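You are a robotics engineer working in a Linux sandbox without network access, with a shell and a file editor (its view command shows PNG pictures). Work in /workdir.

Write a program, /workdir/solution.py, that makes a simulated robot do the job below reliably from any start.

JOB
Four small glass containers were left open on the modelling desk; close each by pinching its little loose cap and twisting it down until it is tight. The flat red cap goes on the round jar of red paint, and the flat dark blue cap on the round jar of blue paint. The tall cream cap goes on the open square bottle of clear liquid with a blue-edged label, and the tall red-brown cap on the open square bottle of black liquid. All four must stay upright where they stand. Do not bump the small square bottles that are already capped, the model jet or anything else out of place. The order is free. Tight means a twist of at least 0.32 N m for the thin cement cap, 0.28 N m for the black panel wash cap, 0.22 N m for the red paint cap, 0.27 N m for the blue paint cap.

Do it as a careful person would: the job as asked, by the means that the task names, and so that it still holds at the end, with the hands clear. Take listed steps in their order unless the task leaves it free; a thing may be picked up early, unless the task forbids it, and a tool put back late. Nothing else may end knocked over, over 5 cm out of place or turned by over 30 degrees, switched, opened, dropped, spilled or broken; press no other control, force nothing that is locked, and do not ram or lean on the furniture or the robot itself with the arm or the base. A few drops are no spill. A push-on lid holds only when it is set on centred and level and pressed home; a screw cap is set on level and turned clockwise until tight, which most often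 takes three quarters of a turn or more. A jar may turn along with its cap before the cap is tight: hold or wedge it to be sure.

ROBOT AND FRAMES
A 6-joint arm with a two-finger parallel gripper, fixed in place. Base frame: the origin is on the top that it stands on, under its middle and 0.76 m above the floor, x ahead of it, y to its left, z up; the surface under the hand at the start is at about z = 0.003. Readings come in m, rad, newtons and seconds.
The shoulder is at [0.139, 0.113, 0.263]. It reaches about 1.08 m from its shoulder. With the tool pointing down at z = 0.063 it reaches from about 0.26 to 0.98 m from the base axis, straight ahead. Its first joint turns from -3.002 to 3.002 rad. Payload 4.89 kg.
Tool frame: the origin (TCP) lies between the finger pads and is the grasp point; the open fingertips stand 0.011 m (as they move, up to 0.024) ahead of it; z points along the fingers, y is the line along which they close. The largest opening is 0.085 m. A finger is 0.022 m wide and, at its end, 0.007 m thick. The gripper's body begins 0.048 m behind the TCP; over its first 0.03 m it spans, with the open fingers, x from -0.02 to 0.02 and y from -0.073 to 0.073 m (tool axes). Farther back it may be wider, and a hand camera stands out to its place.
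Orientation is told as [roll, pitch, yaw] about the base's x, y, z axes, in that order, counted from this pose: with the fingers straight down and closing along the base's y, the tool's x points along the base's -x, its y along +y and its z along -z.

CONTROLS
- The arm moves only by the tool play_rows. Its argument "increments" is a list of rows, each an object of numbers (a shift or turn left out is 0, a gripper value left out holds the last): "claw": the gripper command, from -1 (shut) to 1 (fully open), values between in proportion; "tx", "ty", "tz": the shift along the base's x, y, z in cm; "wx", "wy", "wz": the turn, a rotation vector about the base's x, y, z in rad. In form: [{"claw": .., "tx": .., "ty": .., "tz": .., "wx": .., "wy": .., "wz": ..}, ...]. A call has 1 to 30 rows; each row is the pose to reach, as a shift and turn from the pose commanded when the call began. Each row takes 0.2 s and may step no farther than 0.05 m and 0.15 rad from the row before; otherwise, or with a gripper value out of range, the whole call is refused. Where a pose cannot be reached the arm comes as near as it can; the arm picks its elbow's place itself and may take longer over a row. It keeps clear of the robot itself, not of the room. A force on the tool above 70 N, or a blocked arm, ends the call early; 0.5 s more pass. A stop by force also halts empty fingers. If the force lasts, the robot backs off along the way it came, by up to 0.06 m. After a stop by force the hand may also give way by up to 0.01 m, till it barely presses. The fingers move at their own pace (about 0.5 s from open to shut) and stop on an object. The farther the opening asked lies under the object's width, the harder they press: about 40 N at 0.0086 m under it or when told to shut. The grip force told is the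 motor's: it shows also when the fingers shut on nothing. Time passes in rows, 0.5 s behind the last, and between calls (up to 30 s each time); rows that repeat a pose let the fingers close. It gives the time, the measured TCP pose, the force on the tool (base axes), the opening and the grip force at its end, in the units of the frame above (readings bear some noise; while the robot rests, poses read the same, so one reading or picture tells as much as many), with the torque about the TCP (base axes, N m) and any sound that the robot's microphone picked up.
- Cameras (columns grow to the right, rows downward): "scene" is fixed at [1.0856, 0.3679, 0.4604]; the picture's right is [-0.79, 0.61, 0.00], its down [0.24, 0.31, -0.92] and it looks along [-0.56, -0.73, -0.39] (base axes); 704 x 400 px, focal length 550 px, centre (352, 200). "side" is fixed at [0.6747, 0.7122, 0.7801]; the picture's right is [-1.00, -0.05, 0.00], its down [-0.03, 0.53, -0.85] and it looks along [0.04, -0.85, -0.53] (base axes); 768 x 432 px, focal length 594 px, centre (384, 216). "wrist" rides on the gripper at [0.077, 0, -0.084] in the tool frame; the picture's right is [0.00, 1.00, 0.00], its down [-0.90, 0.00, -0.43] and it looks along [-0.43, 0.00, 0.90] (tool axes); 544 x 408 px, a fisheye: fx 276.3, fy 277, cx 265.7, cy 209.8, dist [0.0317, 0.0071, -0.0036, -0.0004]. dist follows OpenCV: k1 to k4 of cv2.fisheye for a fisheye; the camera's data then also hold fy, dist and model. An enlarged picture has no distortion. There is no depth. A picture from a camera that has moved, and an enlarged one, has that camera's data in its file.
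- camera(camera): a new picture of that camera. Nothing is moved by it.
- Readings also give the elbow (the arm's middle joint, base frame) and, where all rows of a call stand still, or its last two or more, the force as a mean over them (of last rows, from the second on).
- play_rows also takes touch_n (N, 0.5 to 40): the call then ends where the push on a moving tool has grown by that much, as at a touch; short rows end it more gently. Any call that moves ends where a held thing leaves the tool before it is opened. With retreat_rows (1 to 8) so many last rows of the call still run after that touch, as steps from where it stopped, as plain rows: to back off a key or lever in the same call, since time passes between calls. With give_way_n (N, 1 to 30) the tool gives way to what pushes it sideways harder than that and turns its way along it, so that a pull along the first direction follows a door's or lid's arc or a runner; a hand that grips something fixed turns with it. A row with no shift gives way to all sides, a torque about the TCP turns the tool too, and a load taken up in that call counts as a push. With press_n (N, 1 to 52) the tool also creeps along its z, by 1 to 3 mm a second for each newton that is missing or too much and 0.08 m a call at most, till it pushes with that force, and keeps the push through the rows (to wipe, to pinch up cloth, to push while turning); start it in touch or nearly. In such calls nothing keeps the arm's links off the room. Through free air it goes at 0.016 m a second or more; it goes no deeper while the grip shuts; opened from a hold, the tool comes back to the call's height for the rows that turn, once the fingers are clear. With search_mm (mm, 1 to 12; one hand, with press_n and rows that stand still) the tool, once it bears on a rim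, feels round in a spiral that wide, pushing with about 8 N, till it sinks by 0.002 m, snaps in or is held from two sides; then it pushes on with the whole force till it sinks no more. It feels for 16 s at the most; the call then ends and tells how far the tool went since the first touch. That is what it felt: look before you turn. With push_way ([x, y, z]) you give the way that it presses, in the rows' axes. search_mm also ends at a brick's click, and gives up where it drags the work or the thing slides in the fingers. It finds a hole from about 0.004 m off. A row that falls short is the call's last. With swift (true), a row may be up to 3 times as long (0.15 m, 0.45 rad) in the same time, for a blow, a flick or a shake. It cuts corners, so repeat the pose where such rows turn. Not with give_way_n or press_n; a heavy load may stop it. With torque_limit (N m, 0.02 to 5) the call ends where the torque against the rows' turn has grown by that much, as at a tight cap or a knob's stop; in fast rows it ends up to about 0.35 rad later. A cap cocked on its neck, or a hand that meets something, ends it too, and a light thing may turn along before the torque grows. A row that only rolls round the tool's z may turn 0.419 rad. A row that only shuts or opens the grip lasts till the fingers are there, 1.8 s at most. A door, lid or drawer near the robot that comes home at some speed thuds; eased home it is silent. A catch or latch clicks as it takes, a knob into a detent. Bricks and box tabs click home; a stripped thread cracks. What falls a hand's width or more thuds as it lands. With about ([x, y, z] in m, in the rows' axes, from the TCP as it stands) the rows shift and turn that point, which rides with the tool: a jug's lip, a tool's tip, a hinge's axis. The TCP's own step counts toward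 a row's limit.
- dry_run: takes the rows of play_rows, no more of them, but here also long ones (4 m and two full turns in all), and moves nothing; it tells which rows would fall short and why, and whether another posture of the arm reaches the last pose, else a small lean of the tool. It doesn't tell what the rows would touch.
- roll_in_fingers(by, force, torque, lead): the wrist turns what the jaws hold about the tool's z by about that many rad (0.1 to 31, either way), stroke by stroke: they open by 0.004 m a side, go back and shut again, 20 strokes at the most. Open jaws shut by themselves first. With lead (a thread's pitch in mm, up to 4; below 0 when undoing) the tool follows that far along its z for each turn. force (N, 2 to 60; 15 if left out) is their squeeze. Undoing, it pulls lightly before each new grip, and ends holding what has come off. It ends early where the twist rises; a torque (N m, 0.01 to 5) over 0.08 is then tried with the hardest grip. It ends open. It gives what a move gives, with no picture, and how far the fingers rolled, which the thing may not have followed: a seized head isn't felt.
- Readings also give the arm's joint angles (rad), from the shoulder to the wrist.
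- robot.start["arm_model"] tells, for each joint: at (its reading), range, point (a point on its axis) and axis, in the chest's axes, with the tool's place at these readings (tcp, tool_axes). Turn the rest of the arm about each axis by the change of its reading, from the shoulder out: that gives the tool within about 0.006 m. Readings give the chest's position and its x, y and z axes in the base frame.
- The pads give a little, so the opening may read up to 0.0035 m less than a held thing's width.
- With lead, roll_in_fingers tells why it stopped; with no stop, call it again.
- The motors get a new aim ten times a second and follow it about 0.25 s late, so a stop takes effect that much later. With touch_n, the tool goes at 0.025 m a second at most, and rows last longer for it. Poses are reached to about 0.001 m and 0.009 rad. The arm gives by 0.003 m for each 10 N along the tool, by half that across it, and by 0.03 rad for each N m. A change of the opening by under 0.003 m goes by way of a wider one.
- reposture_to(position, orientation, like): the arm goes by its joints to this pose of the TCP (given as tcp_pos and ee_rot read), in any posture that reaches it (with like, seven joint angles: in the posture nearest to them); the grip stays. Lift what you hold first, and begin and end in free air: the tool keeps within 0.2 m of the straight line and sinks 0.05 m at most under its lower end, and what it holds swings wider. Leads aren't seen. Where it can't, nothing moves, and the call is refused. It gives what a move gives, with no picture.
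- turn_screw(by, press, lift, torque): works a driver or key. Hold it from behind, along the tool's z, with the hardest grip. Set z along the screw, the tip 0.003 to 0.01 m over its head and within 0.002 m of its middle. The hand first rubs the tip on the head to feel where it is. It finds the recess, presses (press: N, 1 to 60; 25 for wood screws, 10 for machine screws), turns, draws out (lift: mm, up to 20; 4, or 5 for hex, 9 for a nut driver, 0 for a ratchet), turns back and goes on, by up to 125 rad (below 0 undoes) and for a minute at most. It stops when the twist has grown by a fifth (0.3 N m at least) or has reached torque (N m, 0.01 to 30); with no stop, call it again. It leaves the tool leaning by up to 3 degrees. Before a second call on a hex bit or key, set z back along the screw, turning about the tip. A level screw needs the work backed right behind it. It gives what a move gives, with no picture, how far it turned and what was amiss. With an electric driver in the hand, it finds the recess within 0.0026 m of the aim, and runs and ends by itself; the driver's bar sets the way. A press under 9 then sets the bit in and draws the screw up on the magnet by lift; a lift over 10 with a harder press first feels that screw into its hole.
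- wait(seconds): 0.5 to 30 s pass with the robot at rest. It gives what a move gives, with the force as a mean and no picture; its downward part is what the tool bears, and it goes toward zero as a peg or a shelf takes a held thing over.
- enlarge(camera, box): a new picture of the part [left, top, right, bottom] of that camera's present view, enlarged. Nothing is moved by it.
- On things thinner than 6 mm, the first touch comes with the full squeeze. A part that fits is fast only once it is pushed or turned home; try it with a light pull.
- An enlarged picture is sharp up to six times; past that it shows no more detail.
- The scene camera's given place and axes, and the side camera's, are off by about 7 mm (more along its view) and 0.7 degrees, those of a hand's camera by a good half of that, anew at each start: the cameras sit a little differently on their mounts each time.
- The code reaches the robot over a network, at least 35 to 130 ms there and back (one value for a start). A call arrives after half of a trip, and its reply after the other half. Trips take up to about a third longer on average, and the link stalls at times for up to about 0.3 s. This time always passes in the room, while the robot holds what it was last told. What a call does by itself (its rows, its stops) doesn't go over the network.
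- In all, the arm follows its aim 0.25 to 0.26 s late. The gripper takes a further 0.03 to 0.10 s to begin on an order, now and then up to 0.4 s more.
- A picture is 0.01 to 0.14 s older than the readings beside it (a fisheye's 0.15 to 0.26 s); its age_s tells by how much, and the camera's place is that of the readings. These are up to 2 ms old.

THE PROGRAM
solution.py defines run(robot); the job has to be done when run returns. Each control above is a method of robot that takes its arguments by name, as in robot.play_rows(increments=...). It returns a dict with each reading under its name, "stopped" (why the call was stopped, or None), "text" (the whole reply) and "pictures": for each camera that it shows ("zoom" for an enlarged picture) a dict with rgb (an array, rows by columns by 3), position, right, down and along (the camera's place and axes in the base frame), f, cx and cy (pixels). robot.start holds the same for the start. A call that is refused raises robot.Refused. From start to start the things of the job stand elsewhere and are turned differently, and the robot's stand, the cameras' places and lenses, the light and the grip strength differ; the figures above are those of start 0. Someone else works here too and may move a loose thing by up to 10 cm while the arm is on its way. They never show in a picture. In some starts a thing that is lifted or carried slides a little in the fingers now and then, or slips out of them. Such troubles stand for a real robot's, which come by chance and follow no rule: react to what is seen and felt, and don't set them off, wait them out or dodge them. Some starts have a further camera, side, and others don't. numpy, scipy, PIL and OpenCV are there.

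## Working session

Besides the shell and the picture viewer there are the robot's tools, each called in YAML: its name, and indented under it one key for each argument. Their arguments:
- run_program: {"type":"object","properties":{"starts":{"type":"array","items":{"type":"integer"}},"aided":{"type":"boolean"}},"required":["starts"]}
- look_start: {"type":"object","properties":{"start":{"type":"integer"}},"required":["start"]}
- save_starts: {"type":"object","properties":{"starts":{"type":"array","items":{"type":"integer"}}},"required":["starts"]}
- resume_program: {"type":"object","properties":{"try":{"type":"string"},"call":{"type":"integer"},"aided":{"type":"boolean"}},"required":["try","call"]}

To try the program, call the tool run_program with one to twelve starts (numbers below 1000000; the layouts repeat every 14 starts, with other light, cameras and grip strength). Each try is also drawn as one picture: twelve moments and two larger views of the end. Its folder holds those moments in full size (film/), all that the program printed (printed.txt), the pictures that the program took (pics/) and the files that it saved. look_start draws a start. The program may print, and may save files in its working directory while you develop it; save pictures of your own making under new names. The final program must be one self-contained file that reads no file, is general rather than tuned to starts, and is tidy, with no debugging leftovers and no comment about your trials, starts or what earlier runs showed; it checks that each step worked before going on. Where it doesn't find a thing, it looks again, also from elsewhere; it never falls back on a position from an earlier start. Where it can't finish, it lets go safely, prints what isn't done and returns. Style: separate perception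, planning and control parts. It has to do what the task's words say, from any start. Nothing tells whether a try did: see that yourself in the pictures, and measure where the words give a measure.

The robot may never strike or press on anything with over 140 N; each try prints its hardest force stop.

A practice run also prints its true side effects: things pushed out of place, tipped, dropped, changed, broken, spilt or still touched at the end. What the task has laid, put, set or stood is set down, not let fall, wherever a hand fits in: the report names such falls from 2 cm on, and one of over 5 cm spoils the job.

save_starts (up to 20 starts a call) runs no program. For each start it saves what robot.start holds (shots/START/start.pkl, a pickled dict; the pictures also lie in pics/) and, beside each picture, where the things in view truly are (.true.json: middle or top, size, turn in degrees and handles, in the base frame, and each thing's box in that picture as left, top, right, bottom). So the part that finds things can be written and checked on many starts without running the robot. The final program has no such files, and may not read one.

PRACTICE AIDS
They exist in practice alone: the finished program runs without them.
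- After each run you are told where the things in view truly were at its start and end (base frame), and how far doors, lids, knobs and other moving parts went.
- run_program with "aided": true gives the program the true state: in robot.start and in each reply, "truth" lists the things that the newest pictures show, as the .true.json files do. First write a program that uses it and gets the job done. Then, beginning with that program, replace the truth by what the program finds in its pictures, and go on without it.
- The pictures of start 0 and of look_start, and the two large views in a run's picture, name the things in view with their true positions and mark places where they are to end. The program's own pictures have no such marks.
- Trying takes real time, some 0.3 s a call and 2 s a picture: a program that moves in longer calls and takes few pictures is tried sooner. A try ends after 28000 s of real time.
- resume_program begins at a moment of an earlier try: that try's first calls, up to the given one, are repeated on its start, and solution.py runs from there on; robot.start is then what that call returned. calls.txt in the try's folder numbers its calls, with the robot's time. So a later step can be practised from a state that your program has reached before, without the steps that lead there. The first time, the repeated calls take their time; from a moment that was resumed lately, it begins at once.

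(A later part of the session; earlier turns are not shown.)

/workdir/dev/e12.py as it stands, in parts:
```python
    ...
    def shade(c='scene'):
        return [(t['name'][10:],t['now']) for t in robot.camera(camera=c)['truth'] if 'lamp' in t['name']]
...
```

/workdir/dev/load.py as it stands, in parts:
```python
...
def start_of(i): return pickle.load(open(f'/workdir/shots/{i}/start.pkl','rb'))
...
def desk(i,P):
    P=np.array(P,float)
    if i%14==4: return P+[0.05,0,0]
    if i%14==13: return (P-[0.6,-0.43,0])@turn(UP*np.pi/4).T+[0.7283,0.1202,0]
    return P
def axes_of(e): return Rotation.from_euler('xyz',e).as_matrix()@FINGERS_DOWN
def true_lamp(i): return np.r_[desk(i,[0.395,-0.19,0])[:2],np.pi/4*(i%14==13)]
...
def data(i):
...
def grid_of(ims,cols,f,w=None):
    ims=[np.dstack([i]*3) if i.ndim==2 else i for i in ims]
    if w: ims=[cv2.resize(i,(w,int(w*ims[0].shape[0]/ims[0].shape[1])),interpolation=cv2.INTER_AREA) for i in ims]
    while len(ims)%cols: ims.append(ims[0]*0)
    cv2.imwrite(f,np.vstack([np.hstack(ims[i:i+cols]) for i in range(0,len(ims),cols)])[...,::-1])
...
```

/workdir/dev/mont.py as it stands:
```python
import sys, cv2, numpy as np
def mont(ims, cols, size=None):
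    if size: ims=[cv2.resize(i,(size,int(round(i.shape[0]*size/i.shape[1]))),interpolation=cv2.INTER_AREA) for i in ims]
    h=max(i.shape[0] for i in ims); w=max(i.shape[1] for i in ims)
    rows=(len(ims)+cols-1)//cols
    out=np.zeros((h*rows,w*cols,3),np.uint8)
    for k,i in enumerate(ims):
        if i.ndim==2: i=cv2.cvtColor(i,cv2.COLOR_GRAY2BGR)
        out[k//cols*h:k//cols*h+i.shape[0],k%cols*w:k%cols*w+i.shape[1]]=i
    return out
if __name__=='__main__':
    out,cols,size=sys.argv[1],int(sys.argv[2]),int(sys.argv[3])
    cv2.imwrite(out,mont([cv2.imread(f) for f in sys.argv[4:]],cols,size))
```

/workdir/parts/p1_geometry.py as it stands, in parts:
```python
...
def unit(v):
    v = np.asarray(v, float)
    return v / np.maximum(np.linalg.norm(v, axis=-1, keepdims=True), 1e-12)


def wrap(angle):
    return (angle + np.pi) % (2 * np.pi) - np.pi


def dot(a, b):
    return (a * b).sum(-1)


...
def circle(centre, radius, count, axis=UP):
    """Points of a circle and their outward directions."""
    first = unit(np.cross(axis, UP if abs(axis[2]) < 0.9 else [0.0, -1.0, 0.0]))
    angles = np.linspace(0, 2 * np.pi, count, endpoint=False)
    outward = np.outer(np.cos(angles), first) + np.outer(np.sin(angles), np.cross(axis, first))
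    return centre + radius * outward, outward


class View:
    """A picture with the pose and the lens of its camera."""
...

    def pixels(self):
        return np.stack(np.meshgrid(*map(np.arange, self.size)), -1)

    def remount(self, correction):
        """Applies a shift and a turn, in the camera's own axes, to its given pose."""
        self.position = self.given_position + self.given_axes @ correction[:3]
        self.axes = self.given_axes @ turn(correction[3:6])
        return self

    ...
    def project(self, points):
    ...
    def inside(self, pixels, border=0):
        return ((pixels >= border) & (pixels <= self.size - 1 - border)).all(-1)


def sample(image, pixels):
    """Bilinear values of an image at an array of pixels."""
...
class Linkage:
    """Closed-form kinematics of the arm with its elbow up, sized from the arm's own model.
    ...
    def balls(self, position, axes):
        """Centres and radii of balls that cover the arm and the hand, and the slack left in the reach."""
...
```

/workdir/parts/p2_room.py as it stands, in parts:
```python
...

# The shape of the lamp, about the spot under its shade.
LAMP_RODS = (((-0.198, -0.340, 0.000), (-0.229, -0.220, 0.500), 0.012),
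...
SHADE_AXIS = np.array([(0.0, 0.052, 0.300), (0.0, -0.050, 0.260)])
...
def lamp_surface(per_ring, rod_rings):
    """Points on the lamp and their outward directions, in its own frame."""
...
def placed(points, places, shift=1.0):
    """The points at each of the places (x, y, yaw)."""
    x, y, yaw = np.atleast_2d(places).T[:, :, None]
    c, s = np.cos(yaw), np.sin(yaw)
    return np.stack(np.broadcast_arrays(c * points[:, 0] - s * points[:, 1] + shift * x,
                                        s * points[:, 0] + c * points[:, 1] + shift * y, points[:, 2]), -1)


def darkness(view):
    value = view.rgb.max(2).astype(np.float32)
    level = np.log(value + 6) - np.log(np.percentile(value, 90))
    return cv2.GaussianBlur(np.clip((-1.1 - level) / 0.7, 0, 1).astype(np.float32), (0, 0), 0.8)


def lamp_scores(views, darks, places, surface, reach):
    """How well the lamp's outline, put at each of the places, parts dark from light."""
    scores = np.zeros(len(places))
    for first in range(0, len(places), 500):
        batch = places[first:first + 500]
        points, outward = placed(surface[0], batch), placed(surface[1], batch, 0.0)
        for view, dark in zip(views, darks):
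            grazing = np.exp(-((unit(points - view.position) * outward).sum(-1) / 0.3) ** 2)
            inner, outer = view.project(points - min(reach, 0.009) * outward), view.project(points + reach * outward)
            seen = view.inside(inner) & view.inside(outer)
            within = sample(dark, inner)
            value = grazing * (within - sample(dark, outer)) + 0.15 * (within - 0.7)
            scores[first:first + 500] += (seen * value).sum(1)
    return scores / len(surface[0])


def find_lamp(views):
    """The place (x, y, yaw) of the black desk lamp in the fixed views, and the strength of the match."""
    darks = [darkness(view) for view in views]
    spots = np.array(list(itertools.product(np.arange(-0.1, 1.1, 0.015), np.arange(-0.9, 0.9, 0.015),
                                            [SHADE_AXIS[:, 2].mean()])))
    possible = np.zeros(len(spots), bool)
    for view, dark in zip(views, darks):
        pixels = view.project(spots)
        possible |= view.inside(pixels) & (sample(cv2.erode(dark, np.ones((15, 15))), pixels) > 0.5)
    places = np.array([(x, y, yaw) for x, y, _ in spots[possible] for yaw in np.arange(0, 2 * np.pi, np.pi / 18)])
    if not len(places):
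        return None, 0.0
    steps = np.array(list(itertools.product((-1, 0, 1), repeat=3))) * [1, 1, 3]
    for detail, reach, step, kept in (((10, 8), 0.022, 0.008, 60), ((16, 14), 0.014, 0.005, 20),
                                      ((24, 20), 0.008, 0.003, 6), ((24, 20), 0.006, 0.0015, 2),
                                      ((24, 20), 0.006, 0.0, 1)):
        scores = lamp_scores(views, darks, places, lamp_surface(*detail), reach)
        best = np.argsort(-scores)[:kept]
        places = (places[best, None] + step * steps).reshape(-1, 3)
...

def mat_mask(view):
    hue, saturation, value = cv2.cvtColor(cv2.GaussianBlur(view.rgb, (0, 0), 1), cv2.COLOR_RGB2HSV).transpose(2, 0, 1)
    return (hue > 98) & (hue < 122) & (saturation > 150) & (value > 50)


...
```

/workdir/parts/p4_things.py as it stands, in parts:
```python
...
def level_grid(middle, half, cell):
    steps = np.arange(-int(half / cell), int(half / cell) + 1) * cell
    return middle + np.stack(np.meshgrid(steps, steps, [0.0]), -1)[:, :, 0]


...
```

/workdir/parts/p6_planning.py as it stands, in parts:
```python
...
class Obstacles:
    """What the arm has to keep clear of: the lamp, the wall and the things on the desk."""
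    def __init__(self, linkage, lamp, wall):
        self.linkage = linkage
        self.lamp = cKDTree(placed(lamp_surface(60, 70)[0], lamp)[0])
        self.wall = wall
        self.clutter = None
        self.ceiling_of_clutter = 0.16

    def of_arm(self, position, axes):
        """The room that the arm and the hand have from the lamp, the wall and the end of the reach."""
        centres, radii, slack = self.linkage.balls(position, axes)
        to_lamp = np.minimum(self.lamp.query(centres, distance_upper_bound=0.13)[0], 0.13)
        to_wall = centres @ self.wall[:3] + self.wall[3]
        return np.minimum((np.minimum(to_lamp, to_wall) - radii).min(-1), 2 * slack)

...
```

View /workdir/tmp/a.png

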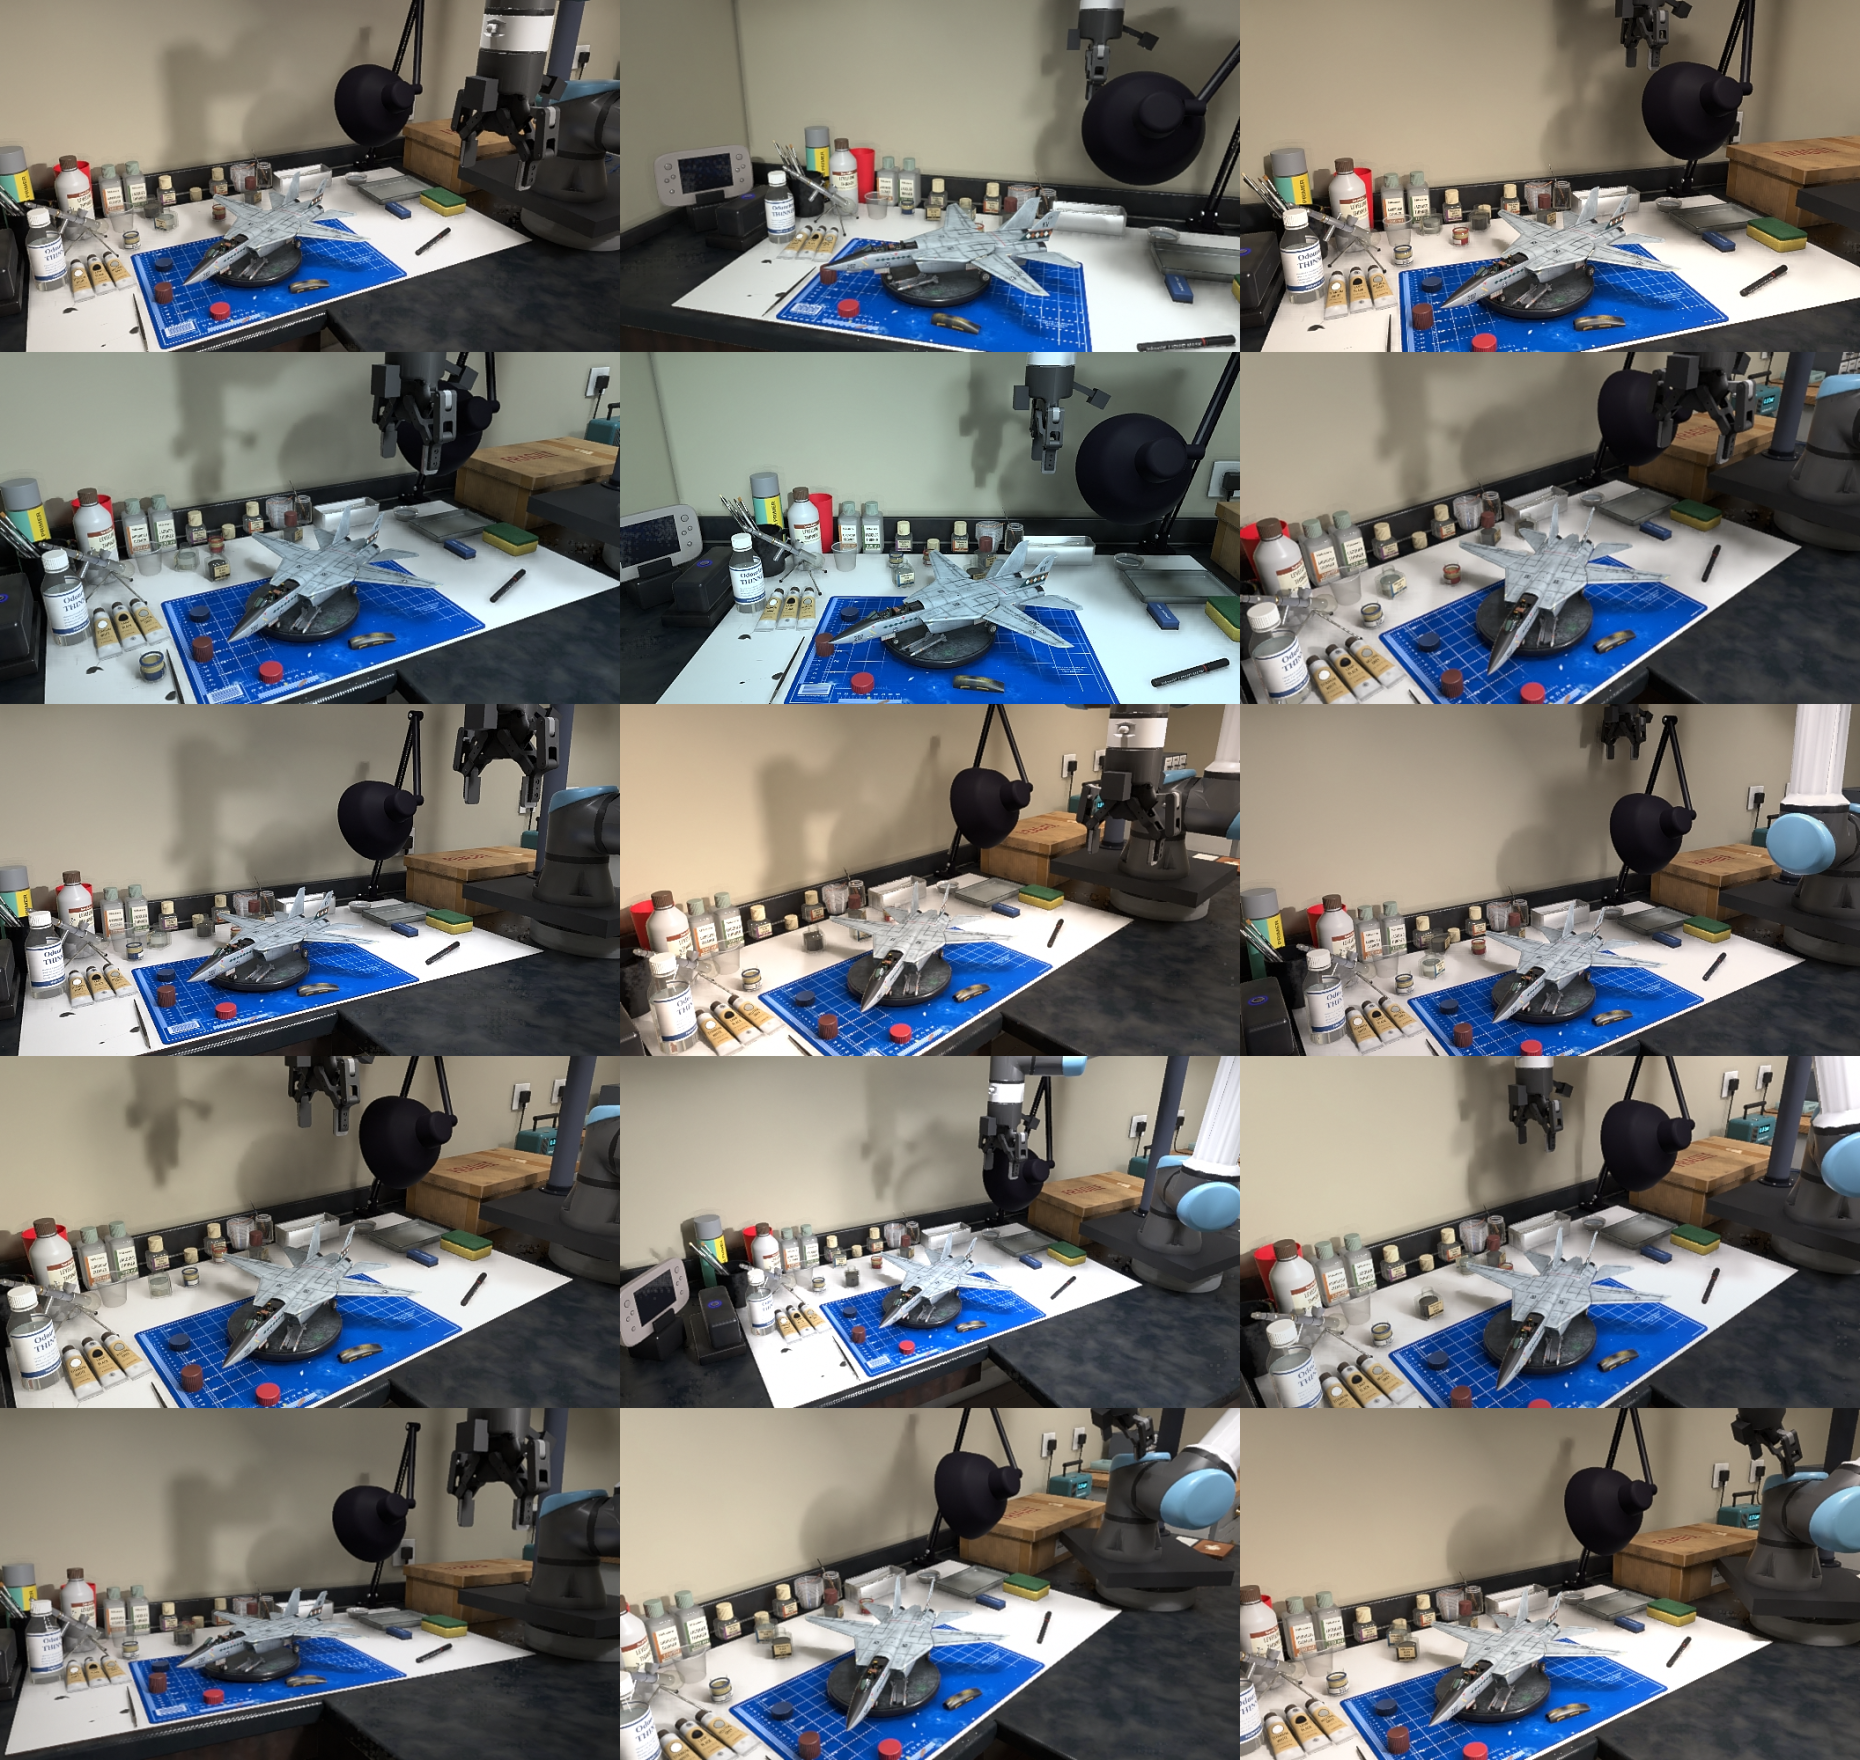

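View /workdir/tmp/b.png

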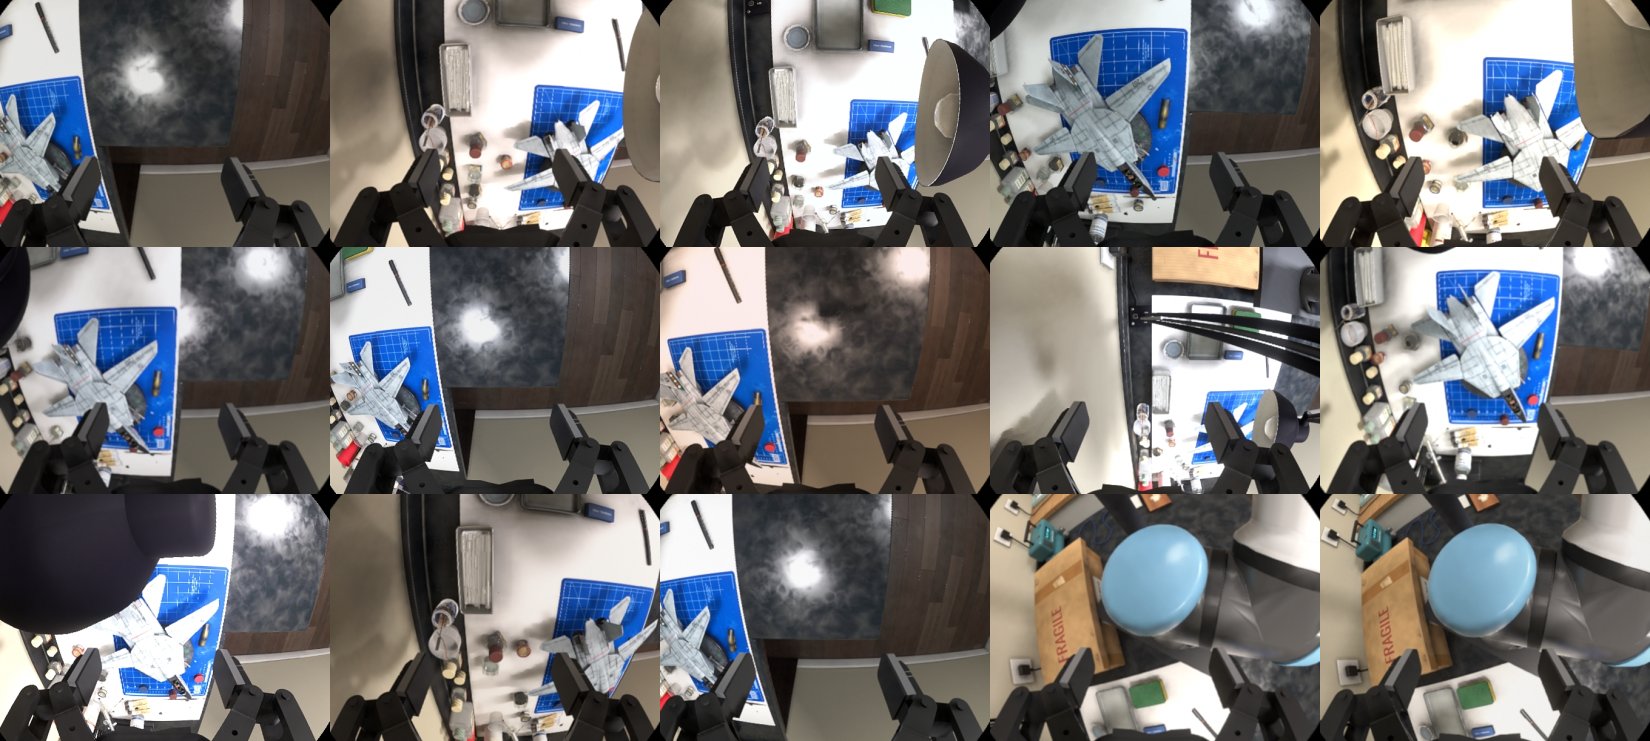

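```bash
cd /workdir && python - <<'E'
s=open('parts/p1_geometry.py').read()
s=s.replace('''    def pixels(self):
''','''    def hide(self, centres, radii):
        """Marks what lies behind these balls as not seen."""
        clear = self.clear.astype(np.uint8)
        for centre, radius in zip(centres, radii):
            depth = (centre - self.position) @ self.axes[:, 2]
            if depth > radius:
                cv2.circle(clear, self.project(centre).astype(int), int(self.focal[0] * radius / depth) + 6, 0, -1)
        self.clear = clear > 0
        return self

    def pixels(self):
''')
open('parts/p1_geometry.py','w').write(s)
s=open('parts/p2_room.py').read()
a=s.index('def darkness'); b=s.index('def mat_mask')
s=s[:a]+'''def darkness(view):
    """How black each pixel is, and whether it shows the room."""
    value = view.rgb.max(2).astype(np.float32)
    level = np.log(value + 6) - np.log(np.percentile(value, 90))
    return cv2.GaussianBlur(np.dstack([np.clip((-1.0 - level) / 0.7, 0, 1), view.clear]).astype(np.float32), (0, 0), 0.7)


def lamp_scores(views, darks, places, surface, reach):
    """How well the lamp, put at each of the places, explains the black shapes in the views."""
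    scores = np.zeros(len(places))
    for first in range(0, len(places), 500):
        batch = places[first:first + 500]
        points, outward = placed(surface[0], batch), placed(surface[1], batch, 0.0)
        for view, dark in zip(views, darks):
            facing = dot(unit(view.position - points), outward)
            inner, outer = view.project(points - min(reach, 0.008) * outward), view.project(points + reach * outward)
            (within, inner_clear), (beyond, outer_clear) = (np.moveaxis(sample(dark, p), -1, 0) for p in (inner, outer))
            outline = np.exp(-(facing / 0.25) ** 2) * (within - beyond - 0.1) * outer_clear * view.inside(outer)
            body = 0.3 * (facing > 0.2) * (within - 0.85)
            scores[first:first + 500] += (inner_clear * view.inside(inner) * (outline + body)).sum(1)
    return scores / len(surface[0])


def best_lamp_place(views, places, stages):
    """Narrows the places down by stages of (detail, reach, kept places, step to their neighbours)."""
    darks = [darkness(view) for view in views]
    steps = np.array(list(itertools.product((-1, 0, 1), repeat=3))) * [1, 1, 4]
    for detail, reach, kept, step in stages:
        scores = lamp_scores(views, darks, places, lamp_surface(*detail), reach)
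        best = np.argsort(-scores)[:kept]
        places = np.unique((places[best, None] + step * steps).reshape(-1, 3).round(5), axis=0)
    return places[0], scores.max()


FINE_STAGES = (((16, 14), 0.014, 30, 0.008), ((16, 14), 0.012, 20, 0.004), ((24, 20), 0.008, 8, 0.004),
               ((24, 20), 0.006, 5, 0.002), ((32, 20), 0.005, 3, 0.001), ((32, 20), 0.005, 1, 0.0))


def find_lamp(views):
    """The place (x, y, yaw) of the black desk lamp, and the strength of the match."""
    spots = level_grid(np.array([0.45, 0.0, SHADE_AXIS[:, 2].mean()]), 0.7, 0.016).reshape(-1, 3)
    black, light = np.zeros((2, len(spots)), bool)
    for view in views:
        pixels = view.project(spots)
        dark, clear = sample(cv2.blur(darkness(view), (15, 15)), pixels).T
        black |= view.inside(pixels) & (dark > 0.7)
        light |= view.inside(pixels) & (dark < 0.1) & (clear > 0.99) & (view.dist is None)
    places = np.array([(x, y, yaw) for x, y, _ in spots[black & ~light] for yaw in np.radians(np.arange(0, 360, 8))])
    if not len(places):
        return None, 0.0
    return best_lamp_place(views, places, (((10, 8), 0.022, 120, 0.008),) + FINE_STAGES)


'''+s[b:]
open('parts/p2_room.py','w').write(s)
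E
cat >> dev/load.py <<'E'
def start_views(s,cams):
    L=Linkage(s); p=np.array(s['tcp_pos']); R=axes_of(s['ee_rot']); c,r,_=L.balls(p,R)
    fingers=p+np.array([(0,y,z) for y in(-.055,.055) for z in (0,-.03,-.06)])@R.T
    c=np.vstack([c,fingers]); r=np.r_[r,[.022]*6]
    return [View(s['pictures'][k],(p,R,0.085)) if k=='wrist' else View(s['pictures'][k]).hide(c,r) for k in cams]
E
cat > dev/t2.py <<'E'
from load import *
import time
for i in (map(int,sys.argv[1:]) if len(sys.argv)>1 else sorted(int(d) for d in os.listdir('shots'))):
    s=start_of(i); t=desk(i,[0.395,-0.19,0]); out=[]
    for cams in (['scene','wrist'],['scene','side','wrist']):
        t0=time.time(); V=start_views(s,cams)
        p,sc=find_lamp(V); y0=np.pi/4*(i%14==13)
        out.append('%s %.1f sc %.3f (%.1fs)'%(((p[:2]-t[:2])*1000).round(),np.degrees(wrap(p[2]-y0)),sc,time.time()-t0) if p is not None else 'none')
    print(i,*out,sep=' | ',flush=True)
E
python dev/t2.py
```

```text
0 | [0. 0.] -0.5 sc 0.055 (3.3s) | [0. 0.] 0.0 sc 0.098 (5.0s)
1 | [11.  7.] -1.6 sc 0.082 (4.4s) | [3. 0.] -1.6 sc 0.099 (6.5s)
2 | [-48. -39.] -0.5 sc 0.045 (4.5s) | [-42. -31.] 1.1 sc 0.035 (7.9s)
3 | [ 41. -12.] -42.5 sc 0.048 (3.3s) | [ -8. -12.] -0.5 sc 0.070 (4.7s)
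4 | [   4. -115.] -58.1 sc 0.045 (5.5s) | [ 20. -36.] -101.0 sc 0.035 (10.0s)
5 | [ 4. 13.] -2.1 sc 0.075 (3.0s) | [-12.   3.] -2.1 sc 0.060 (4.6s)
6 | [38. 29.] -1.1 sc 0.037 (2.4s) | [38. 28.] -1.6 sc 0.037 (3.1s)
7 | [ 7. 19.] -1.6 sc 0.113 (4.3s) | [-1. 11.] -1.1 sc 0.151 (4.5s)
8 | [ 46. -33.] -47.1 sc 0.043 (4.1s) | [5. 6.] -0.5 sc 0.094 (5.7s)
9 | [-126. -169.] 0.2 sc 0.060 (3.8s) | [-41. -52.] 0.2 sc 0.062 (4.9s)
10 | [4. 4.] -1.4 sc 0.085 (4.7s) | [8. 7.] -1.1 sc 0.081 (6.5s)
11 | [ -16. -164.] -56.7 sc 0.038 (4.7s) | [ -3. -12.] -0.9 sc 0.080 (6.4s)
12 | [-44. -71.] 0.5 sc 0.041 (2.5s) | [-7. -9.] 0.0 sc 0.061 (3.5s)
13 | [  5. -48.] 0.0 sc 0.066 (3.8s) | [4. 5.] -0.9 sc 0.069 (5.6s)
14 | [-30. -33.] -1.1 sc 0.079 (4.4s) | [3. 6.] -1.6 sc 0.096 (6.9s)
15 | [ -2. -16.] 0.2 sc 0.050 (2.9s) | [ 2. -2.] 0.2 sc 0.055 (3.9s)
16 | [15. 18.] -0.7 sc 0.097 (3.5s) | [4. 3.] -0.7 sc 0.099 (4.5s)
17 | [-70. -68.] 0.9 sc 0.037 (2.9s) | [ 7. -1.] -1.6 sc 0.057 (4.9s)
18 | [-26. -39.] 0.0 sc 0.075 (3.0s) | [-514.  -87.] 166.4 sc 0.097 (4.9s)
19 | [ -60. -147.] -87.8 sc 0.038 (4.2s) | [12.  3.] -2.5 sc 0.033 (5.8s)
20 | [ 1. 11.] -1.1 sc 0.081 (3.9s) | [0. 7.] -1.8 sc 0.119 (6.5s)
21 | [60. 46.] -2.3 sc 0.062 (4.1s) | [0. 4.] 0.2 sc 0.070 (5.5s)
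22 | [ 7. 17.] -2.3 sc 0.148 (3.9s) | [3. 5.] -0.7 sc 0.075 (4.9s)
23 | [-12. -10.] -0.7 sc 0.077 (3.3s) | [-14. -12.] -0.7 sc 0.074 (4.9s)
24 | [2. 1.] -1.6 sc 0.069 (2.8s) | [2. 1.] -1.6 sc 0.071 (4.4s)
25 | [57. 45.] -3.6 sc 0.046 (2.9s) | [-126.  262.] -167.8 sc 0.132 (4.8s)
26 | [ 0. -7.] -1.1 sc 0.032 (4.0s) | [5. 1.] -0.9 sc 0.095 (6.0s)
27 | [  -6. -110.] 3.0 sc 0.030 (4.1s) | [-254.   20.] -135.3 sc 0.046 (5.7s)
29 | [4. 8.] 1.1 sc 0.072 (2.6s) | [4. 8.] 1.1 sc 0.074 (4.0s)
31 | [25. 23.] -1.8 sc 0.104 (3.3s) | [25. 23.] -1.8 sc 0.101 (4.1s)
33 | [-100.  -63.] 2.5 sc 0.035 (4.3s) | [ 27. -25.] -136.7 sc 0.043 (6.1s)
34 | [-142. -113.] 3.9 sc 0.035 (3.8s) | [756. 227.] -131.2 sc 0.052 (6.1s)
35 | [13. 26.] -1.4 sc 0.085 (2.8s) | [-4.  5.] -1.8 sc 0.129 (2.5s)
41 | [-10. -20.] -1.6 sc 0.072 (3.8s) | [-7.  6.] -2.0 sc 0.120 (4.7s)
```

```bash
cd /workdir && cat > dev/t12.py <<'E'
from load import *
ims=[]
def over(v,place,box,sc):
    im=cv2.resize((255*(v.rgb/255.)**0.6).astype(np.uint8)[box[1]:box[3],box[0]:box[2]],None,fx=sc,fy=sc,interpolation=cv2.INTER_CUBIC)
    P,N=lamp_surface(60,40); P=placed(P,place)[0]; N=placed(N,place,0.0)[0]
    f=abs(dot(unit(v.position-P),N))<0.09
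    for u in (v.project(P[f])+0.5-box[:2])*sc: cv2.circle(im,tuple(u.astype(int)),1,(0,255,0),-1)
    return im
st,V,T=data(2)
for v in V['lamp']: ims.append(over(v,true_lamp(2),np.array([170,50,400,330]),3))
s=start_of(22); ims.append(over(View(s['pictures']['wrist']),true_lamp(22),np.array([200,0,544,400]),2)[:840,:690]); ims[-1]=cv2.resize(ims[-1],(690,840))
grid_of(ims,3,'tmp/a.png')
for i in sorted(int(d) for d in os.listdir('shots')):
    s=start_of(i); O=Obstacles(Linkage(s),true_lamp(i),np.array([0,0,1,5.])); print(i,np.round(s['tcp_pos'],2),int(1000*O.of_arm(np.array(s['tcp_pos']),axes_of(s['ee_rot']))),end=' | ')
E
python dev/t12.py
```

```text
0 [ 0.52 -0.16  0.3 ] 48 | 1 [ 0.46 -0.45  0.26] 46 | 2 [0.61 0.16 0.3 ] 70 | 3 [ 0.32 -0.35  0.28] 19 | 4 [0.55 0.15 0.3 ] 70 | 5 [ 0.26 -0.4   0.3 ] -1 | 6 [0.76 0.21 0.16] 70 | 7 [ 0.5  -0.3   0.28] 12 | 8 [0.43 0.16 0.26] 70 | 9 [ 0.58 -0.12  0.28] 70 | 10 [0.53 0.08 0.26] 70 | 11 [0.43 0.04 0.24] 70 | 12 [0.61 0.11 0.3 ] 70 | 13 [0.13 0.06 0.35] 70 | 14 [0.49 0.18 0.27] 70 | 15 [ 0.46 -0.39  0.29] 46 | 16 [ 0.42 -0.37  0.34] 53 | 17 [ 0.58 -0.07  0.27] 70 | 18 [ 0.57 -0.3   0.26] 18 | 19 [ 0.52 -0.03  0.29] 70 | 20 [0.48 0.16 0.33] 70 | 21 [0.48 0.11 0.25] 70 | 22 [ 0.22 -0.5   0.42] 32 | 23 [ 0.61 -0.19  0.32] 70 | 24 [ 0.49 -0.17  0.31] 24 | 25 [ 0.48 -0.44  0.25] 48 | 26 [0.49 0.19 0.28] 70 | 27 [0.13 0.06 0.35] 70 | 29 [ 0.45 -0.09  0.29] 15 | 31 [ 0.27 -0.39  0.3 ] 9 | 33 [0.41 0.15 0.23] 70 | 34 [ 0.55 -0.31  0.25] 29 | 35 [ 0.62 -0.17  0.29] 70 | 41 [0.13 0.06 0.35] 70 | 
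```

View /workdir/tmp/a.png

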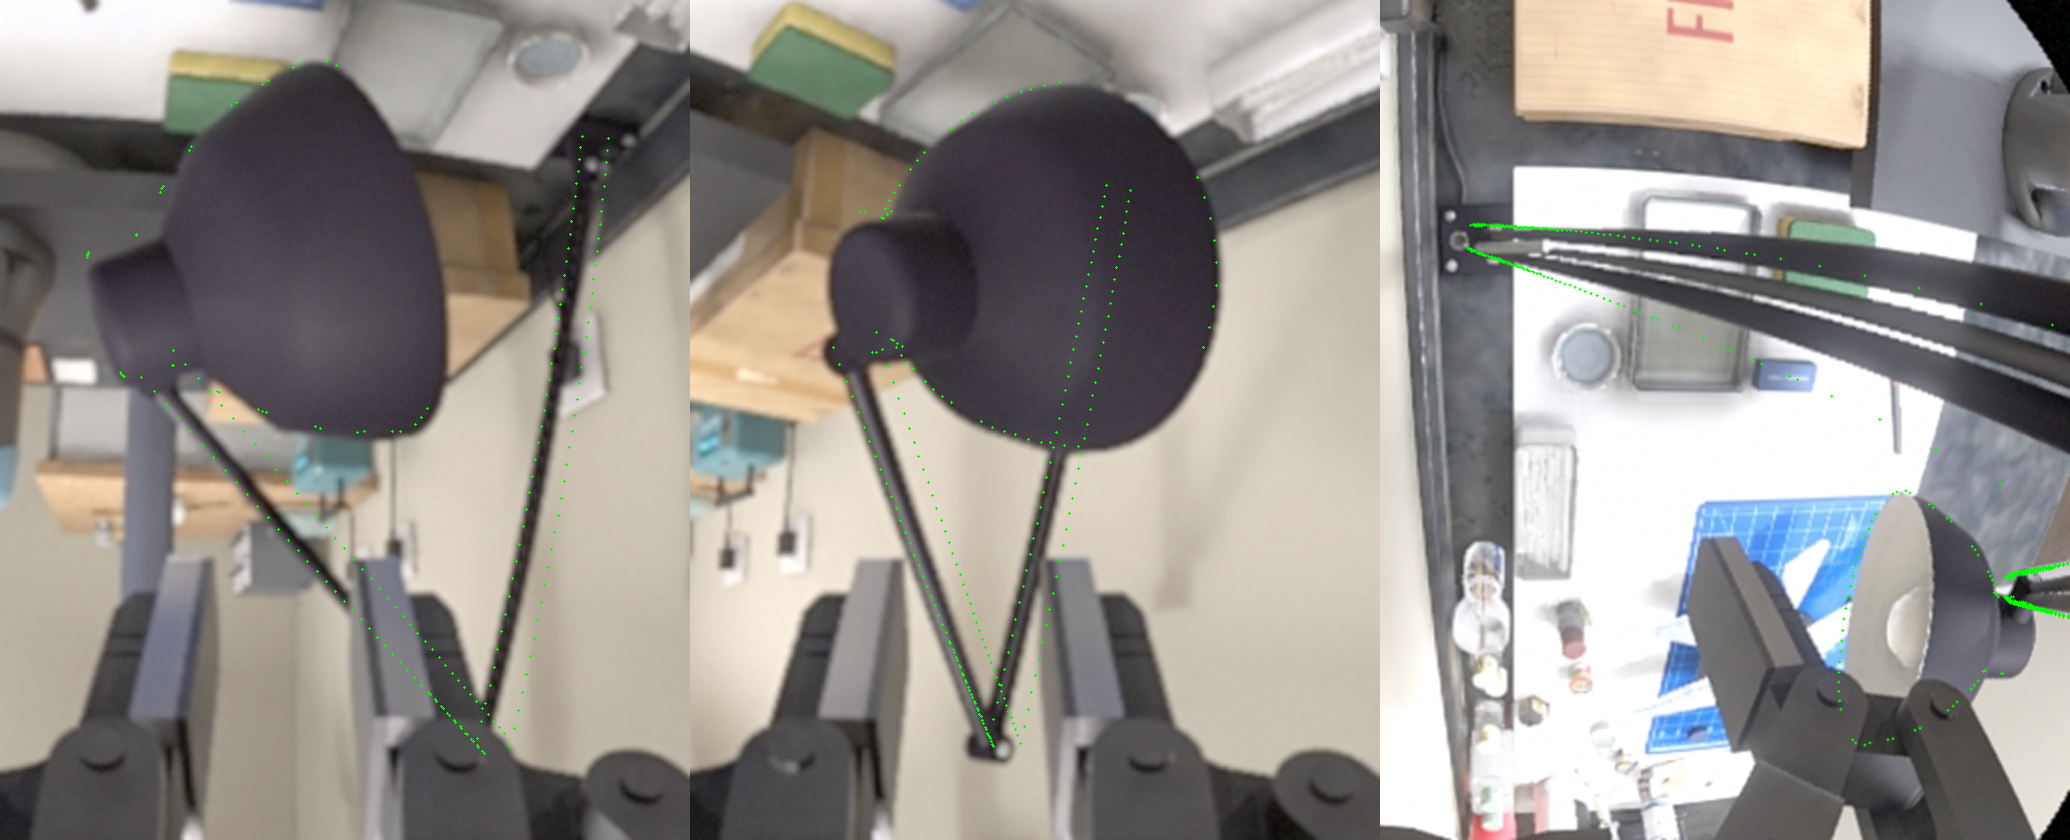

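```bash
cd /workdir && cat > dev/lampfit2.py <<'E'
from load import *
from scipy.optimize import minimize
np.set_printoptions(precision=4,suppress=True,linewidth=200)
items=[]
P0,N0=lamp_surface(48,2); P0,N0=P0[96:],N0[96:]
def shade_score(v,dk,pl,sh):
    P=placed(P0,pl)[0]; N=placed(N0,pl,0.0)[0]; f=dot(unit(v.position-P),N); w=np.exp(-(f/0.15)**2)
    a=sample(dk,v.project(P-0.003*N)[None]+sh[:,None]); b=sample(dk,v.project(P+0.003*N)[None]+sh[:,None])
    return (w*(a[...,0]-b[...,0])*a[...,1]*b[...,1]).sum(1)/w.sum()
sh=np.array(list(itertools.product(np.arange(-18,18.1,0.75),repeat=2)))
for i in sorted(int(d) for d in os.listdir('shots')):
    s=start_of(i); pl=true_lamp(i)
    for v in start_views(s,['scene','side']):
        dk=darkness(v); sc=shade_score(v,dk,pl,sh); k=sc.argmax()
        if sc[k]>0.35: items.append((v,dk,pl,sh[k],1))
print(len(items),np.std([it[3] for it in items],0))
for i in (0,2,5,7,13):
    st,V,T=data(i)
    for v in V['lamp']: items.append((v,darkness(v),true_lamp(i),np.zeros(2),2))
for i in (3,5,22,31):
    v=start_views(start_of(i),['wrist'])[0]
    if i<14: v.remount(np.load(f'data/mount{i}.npy'))
    items.append((v,darkness(v),true_lamp(i),np.zeros(2),1))
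def score(q,r=0.0055):
    foot,elb,piv=np.r_[q[:2],0.02],q[2:5],q[5:8]; tot=0
    for a,b,half in ((foot,elb,q[8:11]),(elb,piv,q[11:14])):
        C=np.linspace(a,b,40)[3:-3]; d=unit(b-a)
        for v,dk,pl,s,w in items:
            Cw=placed(C,pl)[0]; hw,dw=placed(np.array([half,d]),pl,0.0)[0]
            n=unit(np.cross(dw,Cw-v.position)); ext=abs(n@hw)[:,None]+r
            pts=Cw+np.array([-1,1,-1,1])[:,None,None]*n*(ext+np.array([-.003,-.003,.003,.003])[:,None,None])
            u=v.project(pts)+s; x=sample(dk,u); ok=x[...,1].min(0)*v.inside(u).all(0)
            tot+=w*(ok*(x[0,:,0]+x[1,:,0]-x[2,:,0]-x[3,:,0])).sum()
    return tot
q=np.array([-0.198,-0.335,-0.235,-0.21,0.5,-0.05,0.04,0.303,0.008,0,0,0.006,-0.004,0]); rng=np.random.default_rng(0)
best=score(q); print(best)
for it,sg in enumerate(np.geomspace(0.008,0.0005,2500)):
    c=q+sg*rng.normal(size=14)*(rng.random(14)<0.25)*np.r_[[1]*8,[0.5]*6]; s=score(c)
    if s>best: q,best=c,s
print(best,q,[round(score(q,r)) for r in (0.004,0.005,0.006,0.007)])
E
time python dev/lampfit2.py
```

```text
44 [3.902  5.0983]
1202.8854
2239.677 [-0.1962 -0.3319 -0.234  -0.2088  0.4964 -0.0462  0.0332  0.3084 -0.0067 -0.0018  0.0038 -0.0045 -0.0014 -0.0001] [1985, 2228, 2165, 1851]
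real	1m2.865s
user	1m1.888s
sys	0m0.887s
```

```bash
cd /workdir && python - <<'E'
s=open('parts/p2_room.py').read()
a=s.index('# The shape of the lamp'); b=s.index('def mat_mask')
s=s[:a]+'''# The shape of the lamp, about the spot under its shade: two arms of twin rods, and the shade.
LAMP_JOINTS = np.array([(-0.196, -0.332, 0.020), (-0.234, -0.209, 0.497), (-0.046, 0.034, 0.307)])
ROD_RADIUS = 0.0053
ROD_OFFSET = np.array([0.0062, 0.0015, 0.0])
SHADE_AXIS = np.array([(0.0, 0.052, 0.300), (0.0, -0.050, 0.260)])
SHADE_PROFILE = ((0.0, 0.027), (0.2, 0.029), (0.35, 0.046), (0.5, 0.060), (0.7, 0.074), (0.85, 0.081), (1.0, 0.086))


def shade_surface(per_ring, rings):
    """Points on the lamp's shade and their outward directions, in the lamp's own frame."""
    back, rim = SHADE_AXIS
    axis, shares = unit(rim - back), np.linspace(0, 1, rings)
    radii = np.interp(shares, *np.transpose(SHADE_PROFILE))
    slopes = np.gradient(radii, shares * np.linalg.norm(rim - back))
    parts = []
    for share, radius, slope in [*zip(shares, radii, slopes), (0, radii[0], 2), (1, radii[-1], -0.6), (1, radii[-1], -2.5)]:
        points, outward = circle(back + share * (rim - back), radius, per_ring, axis)
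        parts.append((points, unit(outward - slope * axis)))
    return tuple(np.vstack(part) for part in zip(*parts))


def lamp_surface():
    """Points all over the lamp, in its own frame."""
    rods = [circle(centre + side * ROD_OFFSET, ROD_RADIUS, 8, unit(b - a))[0]
            for a, b in zip(LAMP_JOINTS, LAMP_JOINTS[1:]) for centre in np.linspace(a, b, 80) for side in (-1, 1)]
    knobs = [circle(joint + [side, 0, 0], 0.012, 12, np.eye(3)[0])[0] for joint in LAMP_JOINTS for side in (-0.014, 0.014)]
    return np.vstack(rods + knobs + [shade_surface(90, 21)[0]])


def placed(points, places, shift=1.0):
    """The points at each of the places (x, y, yaw)."""
    x, y, yaw = np.atleast_2d(places).T[:, :, None]
    c, s = np.cos(yaw), np.sin(yaw)
    return np.stack(np.broadcast_arrays(c * points[:, 0] - s * points[:, 1] + shift * x,
                                        s * points[:, 0] + c * points[:, 1] + shift * y, points[:, 2]), -1)


def darkness(view):
    """How black each pixel is, and whether it shows the room."""
    value = view.rgb.max(2).astype(np.float32)
    level = np.log(value + 6) - np.log(np.percentile(value, 90))
    dark = np.dstack([np.clip((-0.6 - level) / 1.0, 0, 1), view.clear]).astype(np.float32)
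    dark[[0, -1], :, 1] = dark[:, [0, -1], 1] = 0
    return dark


def lamp_outline(view, places, count):
    """For each place, points on the lamp's outline in this view and the outward directions there."""
    points, outward = (placed(part, places, shift) for part, shift in zip(shade_surface(count, 9), (1.0, 0.0)))
    facing = dot(unit(view.position - points), outward)
    grazing = np.argpartition(abs(facing), count, axis=1)[:, :count, None]
    parts = [(np.take_along_axis(points, grazing, 1), np.take_along_axis(outward, grazing, 1))]
    for a, b in zip(LAMP_JOINTS, LAMP_JOINTS[1:]):
        centres = placed(np.linspace(a, b, count // 3 + 2)[1:-1], places)
        aside = unit(np.cross(placed(np.array([b - a]), places, 0.0), centres - view.position))
        half = ROD_RADIUS + abs(dot(aside, placed(ROD_OFFSET[None], places, 0.0)))[..., None]
        parts += [(centres + side * half * aside, side * aside) for side in (-1, 1)]
    return (np.concatenate(part, 1) for part in zip(*parts))


def lamp_match(view, dark, places, count, reach, shifts):
    """How well the lamp at each place explains the black shapes in a view that may be off by any of the shifts."""
    points, outward = lamp_outline(view, places, count)
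    inner, outer = (view.project(points + step * outward) for step in (-min(reach, ROD_RADIUS), reach))
    scores = []
    for shift in shifts:
        (within, inner_clear), (beyond, outer_clear) = (np.moveaxis(sample(dark, p + shift), -1, 0) for p in (inner, outer))
        evidence = inner_clear * (outer_clear * (within - beyond) + 0.4 * (within - 1.2))
        scores.append(evidence.mean(1) - 0.0004 * shift @ shift)
    return np.max(scores, axis=0)


def best_lamp_place(views, places, stages):
    """Narrows the places down in stages of (outline points, reach, shift step, kept places, step to their neighbours)."""
    darks = [darkness(view) for view in views]
    neighbours = np.array(list(itertools.product((-1, 0, 1), repeat=3))) * [1, 1, 3]
    for count, reach, shift_step, kept, step in stages:
        shifts = level_grid(np.zeros(3), 12.5, shift_step)[..., :2].reshape(-1, 2)
        shifts = shifts[np.linalg.norm(shifts, axis=1) < 13]
        scores = np.concatenate([sum(lamp_match(view, dark, batch, count, reach, shifts) for view, dark in zip(views, darks))
                                 for batch in np.array_split(places, len(places) // 500 + 1)])
        best = np.argsort(-scores)[:kept]
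        places = np.unique((places[best, None] + step * neighbours).reshape(-1, 3).round(5), axis=0)
    return places[0], scores.max()


def find_lamp(views):
    """The rough place (x, y, yaw) of the black desk lamp, and the strength of the match."""
    spots = level_grid(np.array([0.45, 0.0, SHADE_AXIS[:, 2].mean()]), 0.7, 0.02).reshape(-1, 3)
    black, light = np.zeros((2, len(spots)), bool)
    for view in views:
        pixels = view.project(spots)
        dark, clear = sample(cv2.blur(darkness(view), (15, 15)), pixels).T
        black |= view.inside(pixels) & (dark > 0.75)
        light |= view.inside(pixels) & (dark < 0.05) & (clear > 0.99) & (view.dist is None)
    places = np.array([(x, y, yaw) for x, y, _ in spots[black & ~light] for yaw in np.radians(np.arange(0, 360, 5))])
    if not len(places):
        return None, 0.0
    return best_lamp_place(views, places, ((18, 0.014, 8, 150, 0.009), (24, 0.008, 4, 30, 0.005),
                                           (36, 0.005, 3, 10, 0.003), (48, 0.004, 2, 1, 0.0)))


'''+s[b:]
open('parts/p2_room.py','w').write(s)
s=open('parts/p6_planning.py').read()
s=s.replace("lamp_surface(60, 70)[0]","lamp_surface()")
open('parts/p6_planning.py','w').write(s)
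E
export OMP_NUM_THREADS=1; (python dev/t2.py 0 1 2 3 4 5 6 7 8 9 10 11 12 13 14 15 16 > tmp/o1 & python dev/t2.py 17 18 19 20 21 22 23 24 25 26 27 29 31 33 34 35 41 > tmp/o2; wait); cat tmp/o1 tmp/o2
```

```text
0 | [ 1. -6.] 1.9 sc 0.411 (3.6s) | [ 1. -4.] 0.0 sc 0.631 (5.6s)
1 | [21. 17.] 0.0 sc 0.626 (3.9s) | [14.  4.] 0.9 sc 0.697 (6.5s)
2 | [10.  4.] 0.5 sc 0.424 (4.4s) | [11.  1.] 0.5 sc 0.551 (8.8s)
3 | [ 37. -18.] -44.0 sc 0.270 (3.2s) | [-3. -3.] -0.5 sc 0.465 (5.4s)
4 | [  8. -98.] -56.0 sc 0.292 (4.6s) | [ 33. -29.] -50.5 sc 0.289 (8.6s)
5 | [ 8. 23.] -0.7 sc 0.479 (3.0s) | [-5. -3.] 0.7 sc 0.620 (5.6s)
6 | [ 7. 21.] 3.5 sc 0.349 (2.3s) | [ 7. 18.] 2.9 sc 0.426 (3.5s)
7 | [6. 3.] 0.5 sc 0.504 (3.7s) | [1. 1.] 0.0 sc 0.990 (4.9s)
8 | [ 32. -73.] -49.0 sc 0.276 (3.6s) | [ 1. -8.] 0.3 sc 0.661 (5.8s)
9 | [ -91. -127.] 1.5 sc 0.313 (3.3s) | [-3. -4.] 0.0 sc 0.410 (5.4s)
10 | [11.  7.] -0.9 sc 0.602 (4.6s) | [7. 8.] -1.2 sc 0.729 (7.2s)
11 | [ -28. -196.] -55.0 sc 0.256 (4.3s) | [ 0. -7.] 0.2 sc 0.433 (6.7s)
12 | [11.  1.] 0.0 sc 0.276 (2.6s) | [-4. -4.] -0.2 sc 0.542 (3.9s)
13 | [7. 3.] 0.7 sc 0.474 (4.0s) | [7. 6.] 0.7 sc 0.558 (6.5s)
14 | [-4. -2.] -0.3 sc 0.415 (4.3s) | [4. 3.] -0.7 sc 0.674 (8.2s)
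15 | [10. 39.] 0.9 sc 0.218 (3.1s) | [3. 6.] 0.9 sc 0.284 (4.3s)
16 | [6. 2.] 0.5 sc 0.412 (3.2s) | [6. 2.] 0.5 sc 0.557 (5.2s)
17 | [-67. -73.] 2.9 sc 0.196 (3.2s) | [ 6. -2.] 0.7 sc 0.332 (5.9s)
18 | [7. 6.] 1.5 sc 0.333 (3.0s) | [9. 2.] 0.9 sc 0.590 (5.4s)
19 | [ -57. -135.] -86.5 sc 0.250 (4.2s) | [3. 4.] -0.2 sc 0.349 (6.1s)
20 | [-4.  4.] -0.5 sc 0.451 (3.9s) | [0. 3.] -0.5 sc 0.773 (6.9s)
21 | [-1.  1.] 0.0 sc 0.585 (3.6s) | [ 1. -1.] 0.2 sc 0.979 (5.9s)
22 | [1. 4.] -0.7 sc 0.924 (3.6s) | [2. 5.] -0.7 sc 1.392 (5.7s)
23 | [8. 1.] 0.0 sc 0.439 (3.3s) | [8. 1.] 0.0 sc 0.439 (5.3s)
24 | [ 0. -3.] 0.5 sc 0.404 (3.2s) | [ 0. -6.] -0.2 sc 0.421 (5.1s)
25 | [21. 16.] -0.7 sc 0.466 (2.9s) | [-1.  5.] -0.3 sc 0.860 (5.5s)
26 | [  4. -16.] 0.5 sc 0.450 (4.2s) | [14.  8.] 0.0 sc 0.872 (7.4s)
27 | [18. -5.] 1.4 sc 0.439 (3.5s) | [ 9. -2.] 0.5 sc 0.608 (6.0s)
29 | [4. 7.] 0.0 sc 0.430 (2.7s) | [4. 7.] 0.0 sc 0.460 (4.6s)
31 | [10. 24.] -0.3 sc 0.380 (3.3s) | [11. 21.] -0.7 sc 0.574 (5.2s)
33 | [19. 16.] -0.7 sc 0.471 (4.8s) | [19. 16.] -0.7 sc 0.471 (6.7s)
34 | [19. 13.] 0.5 sc 0.380 (4.1s) | [4. 5.] -0.2 sc 0.733 (7.6s)
35 | [-2.  9.] -0.3 sc 0.370 (3.4s) | [ 6. 10.] 0.0 sc 0.661 (3.8s)
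41 | [-2. 24.] -0.5 sc 0.576 (4.2s) | [-6. 18.] -0.5 sc 0.917 (6.0s)
```

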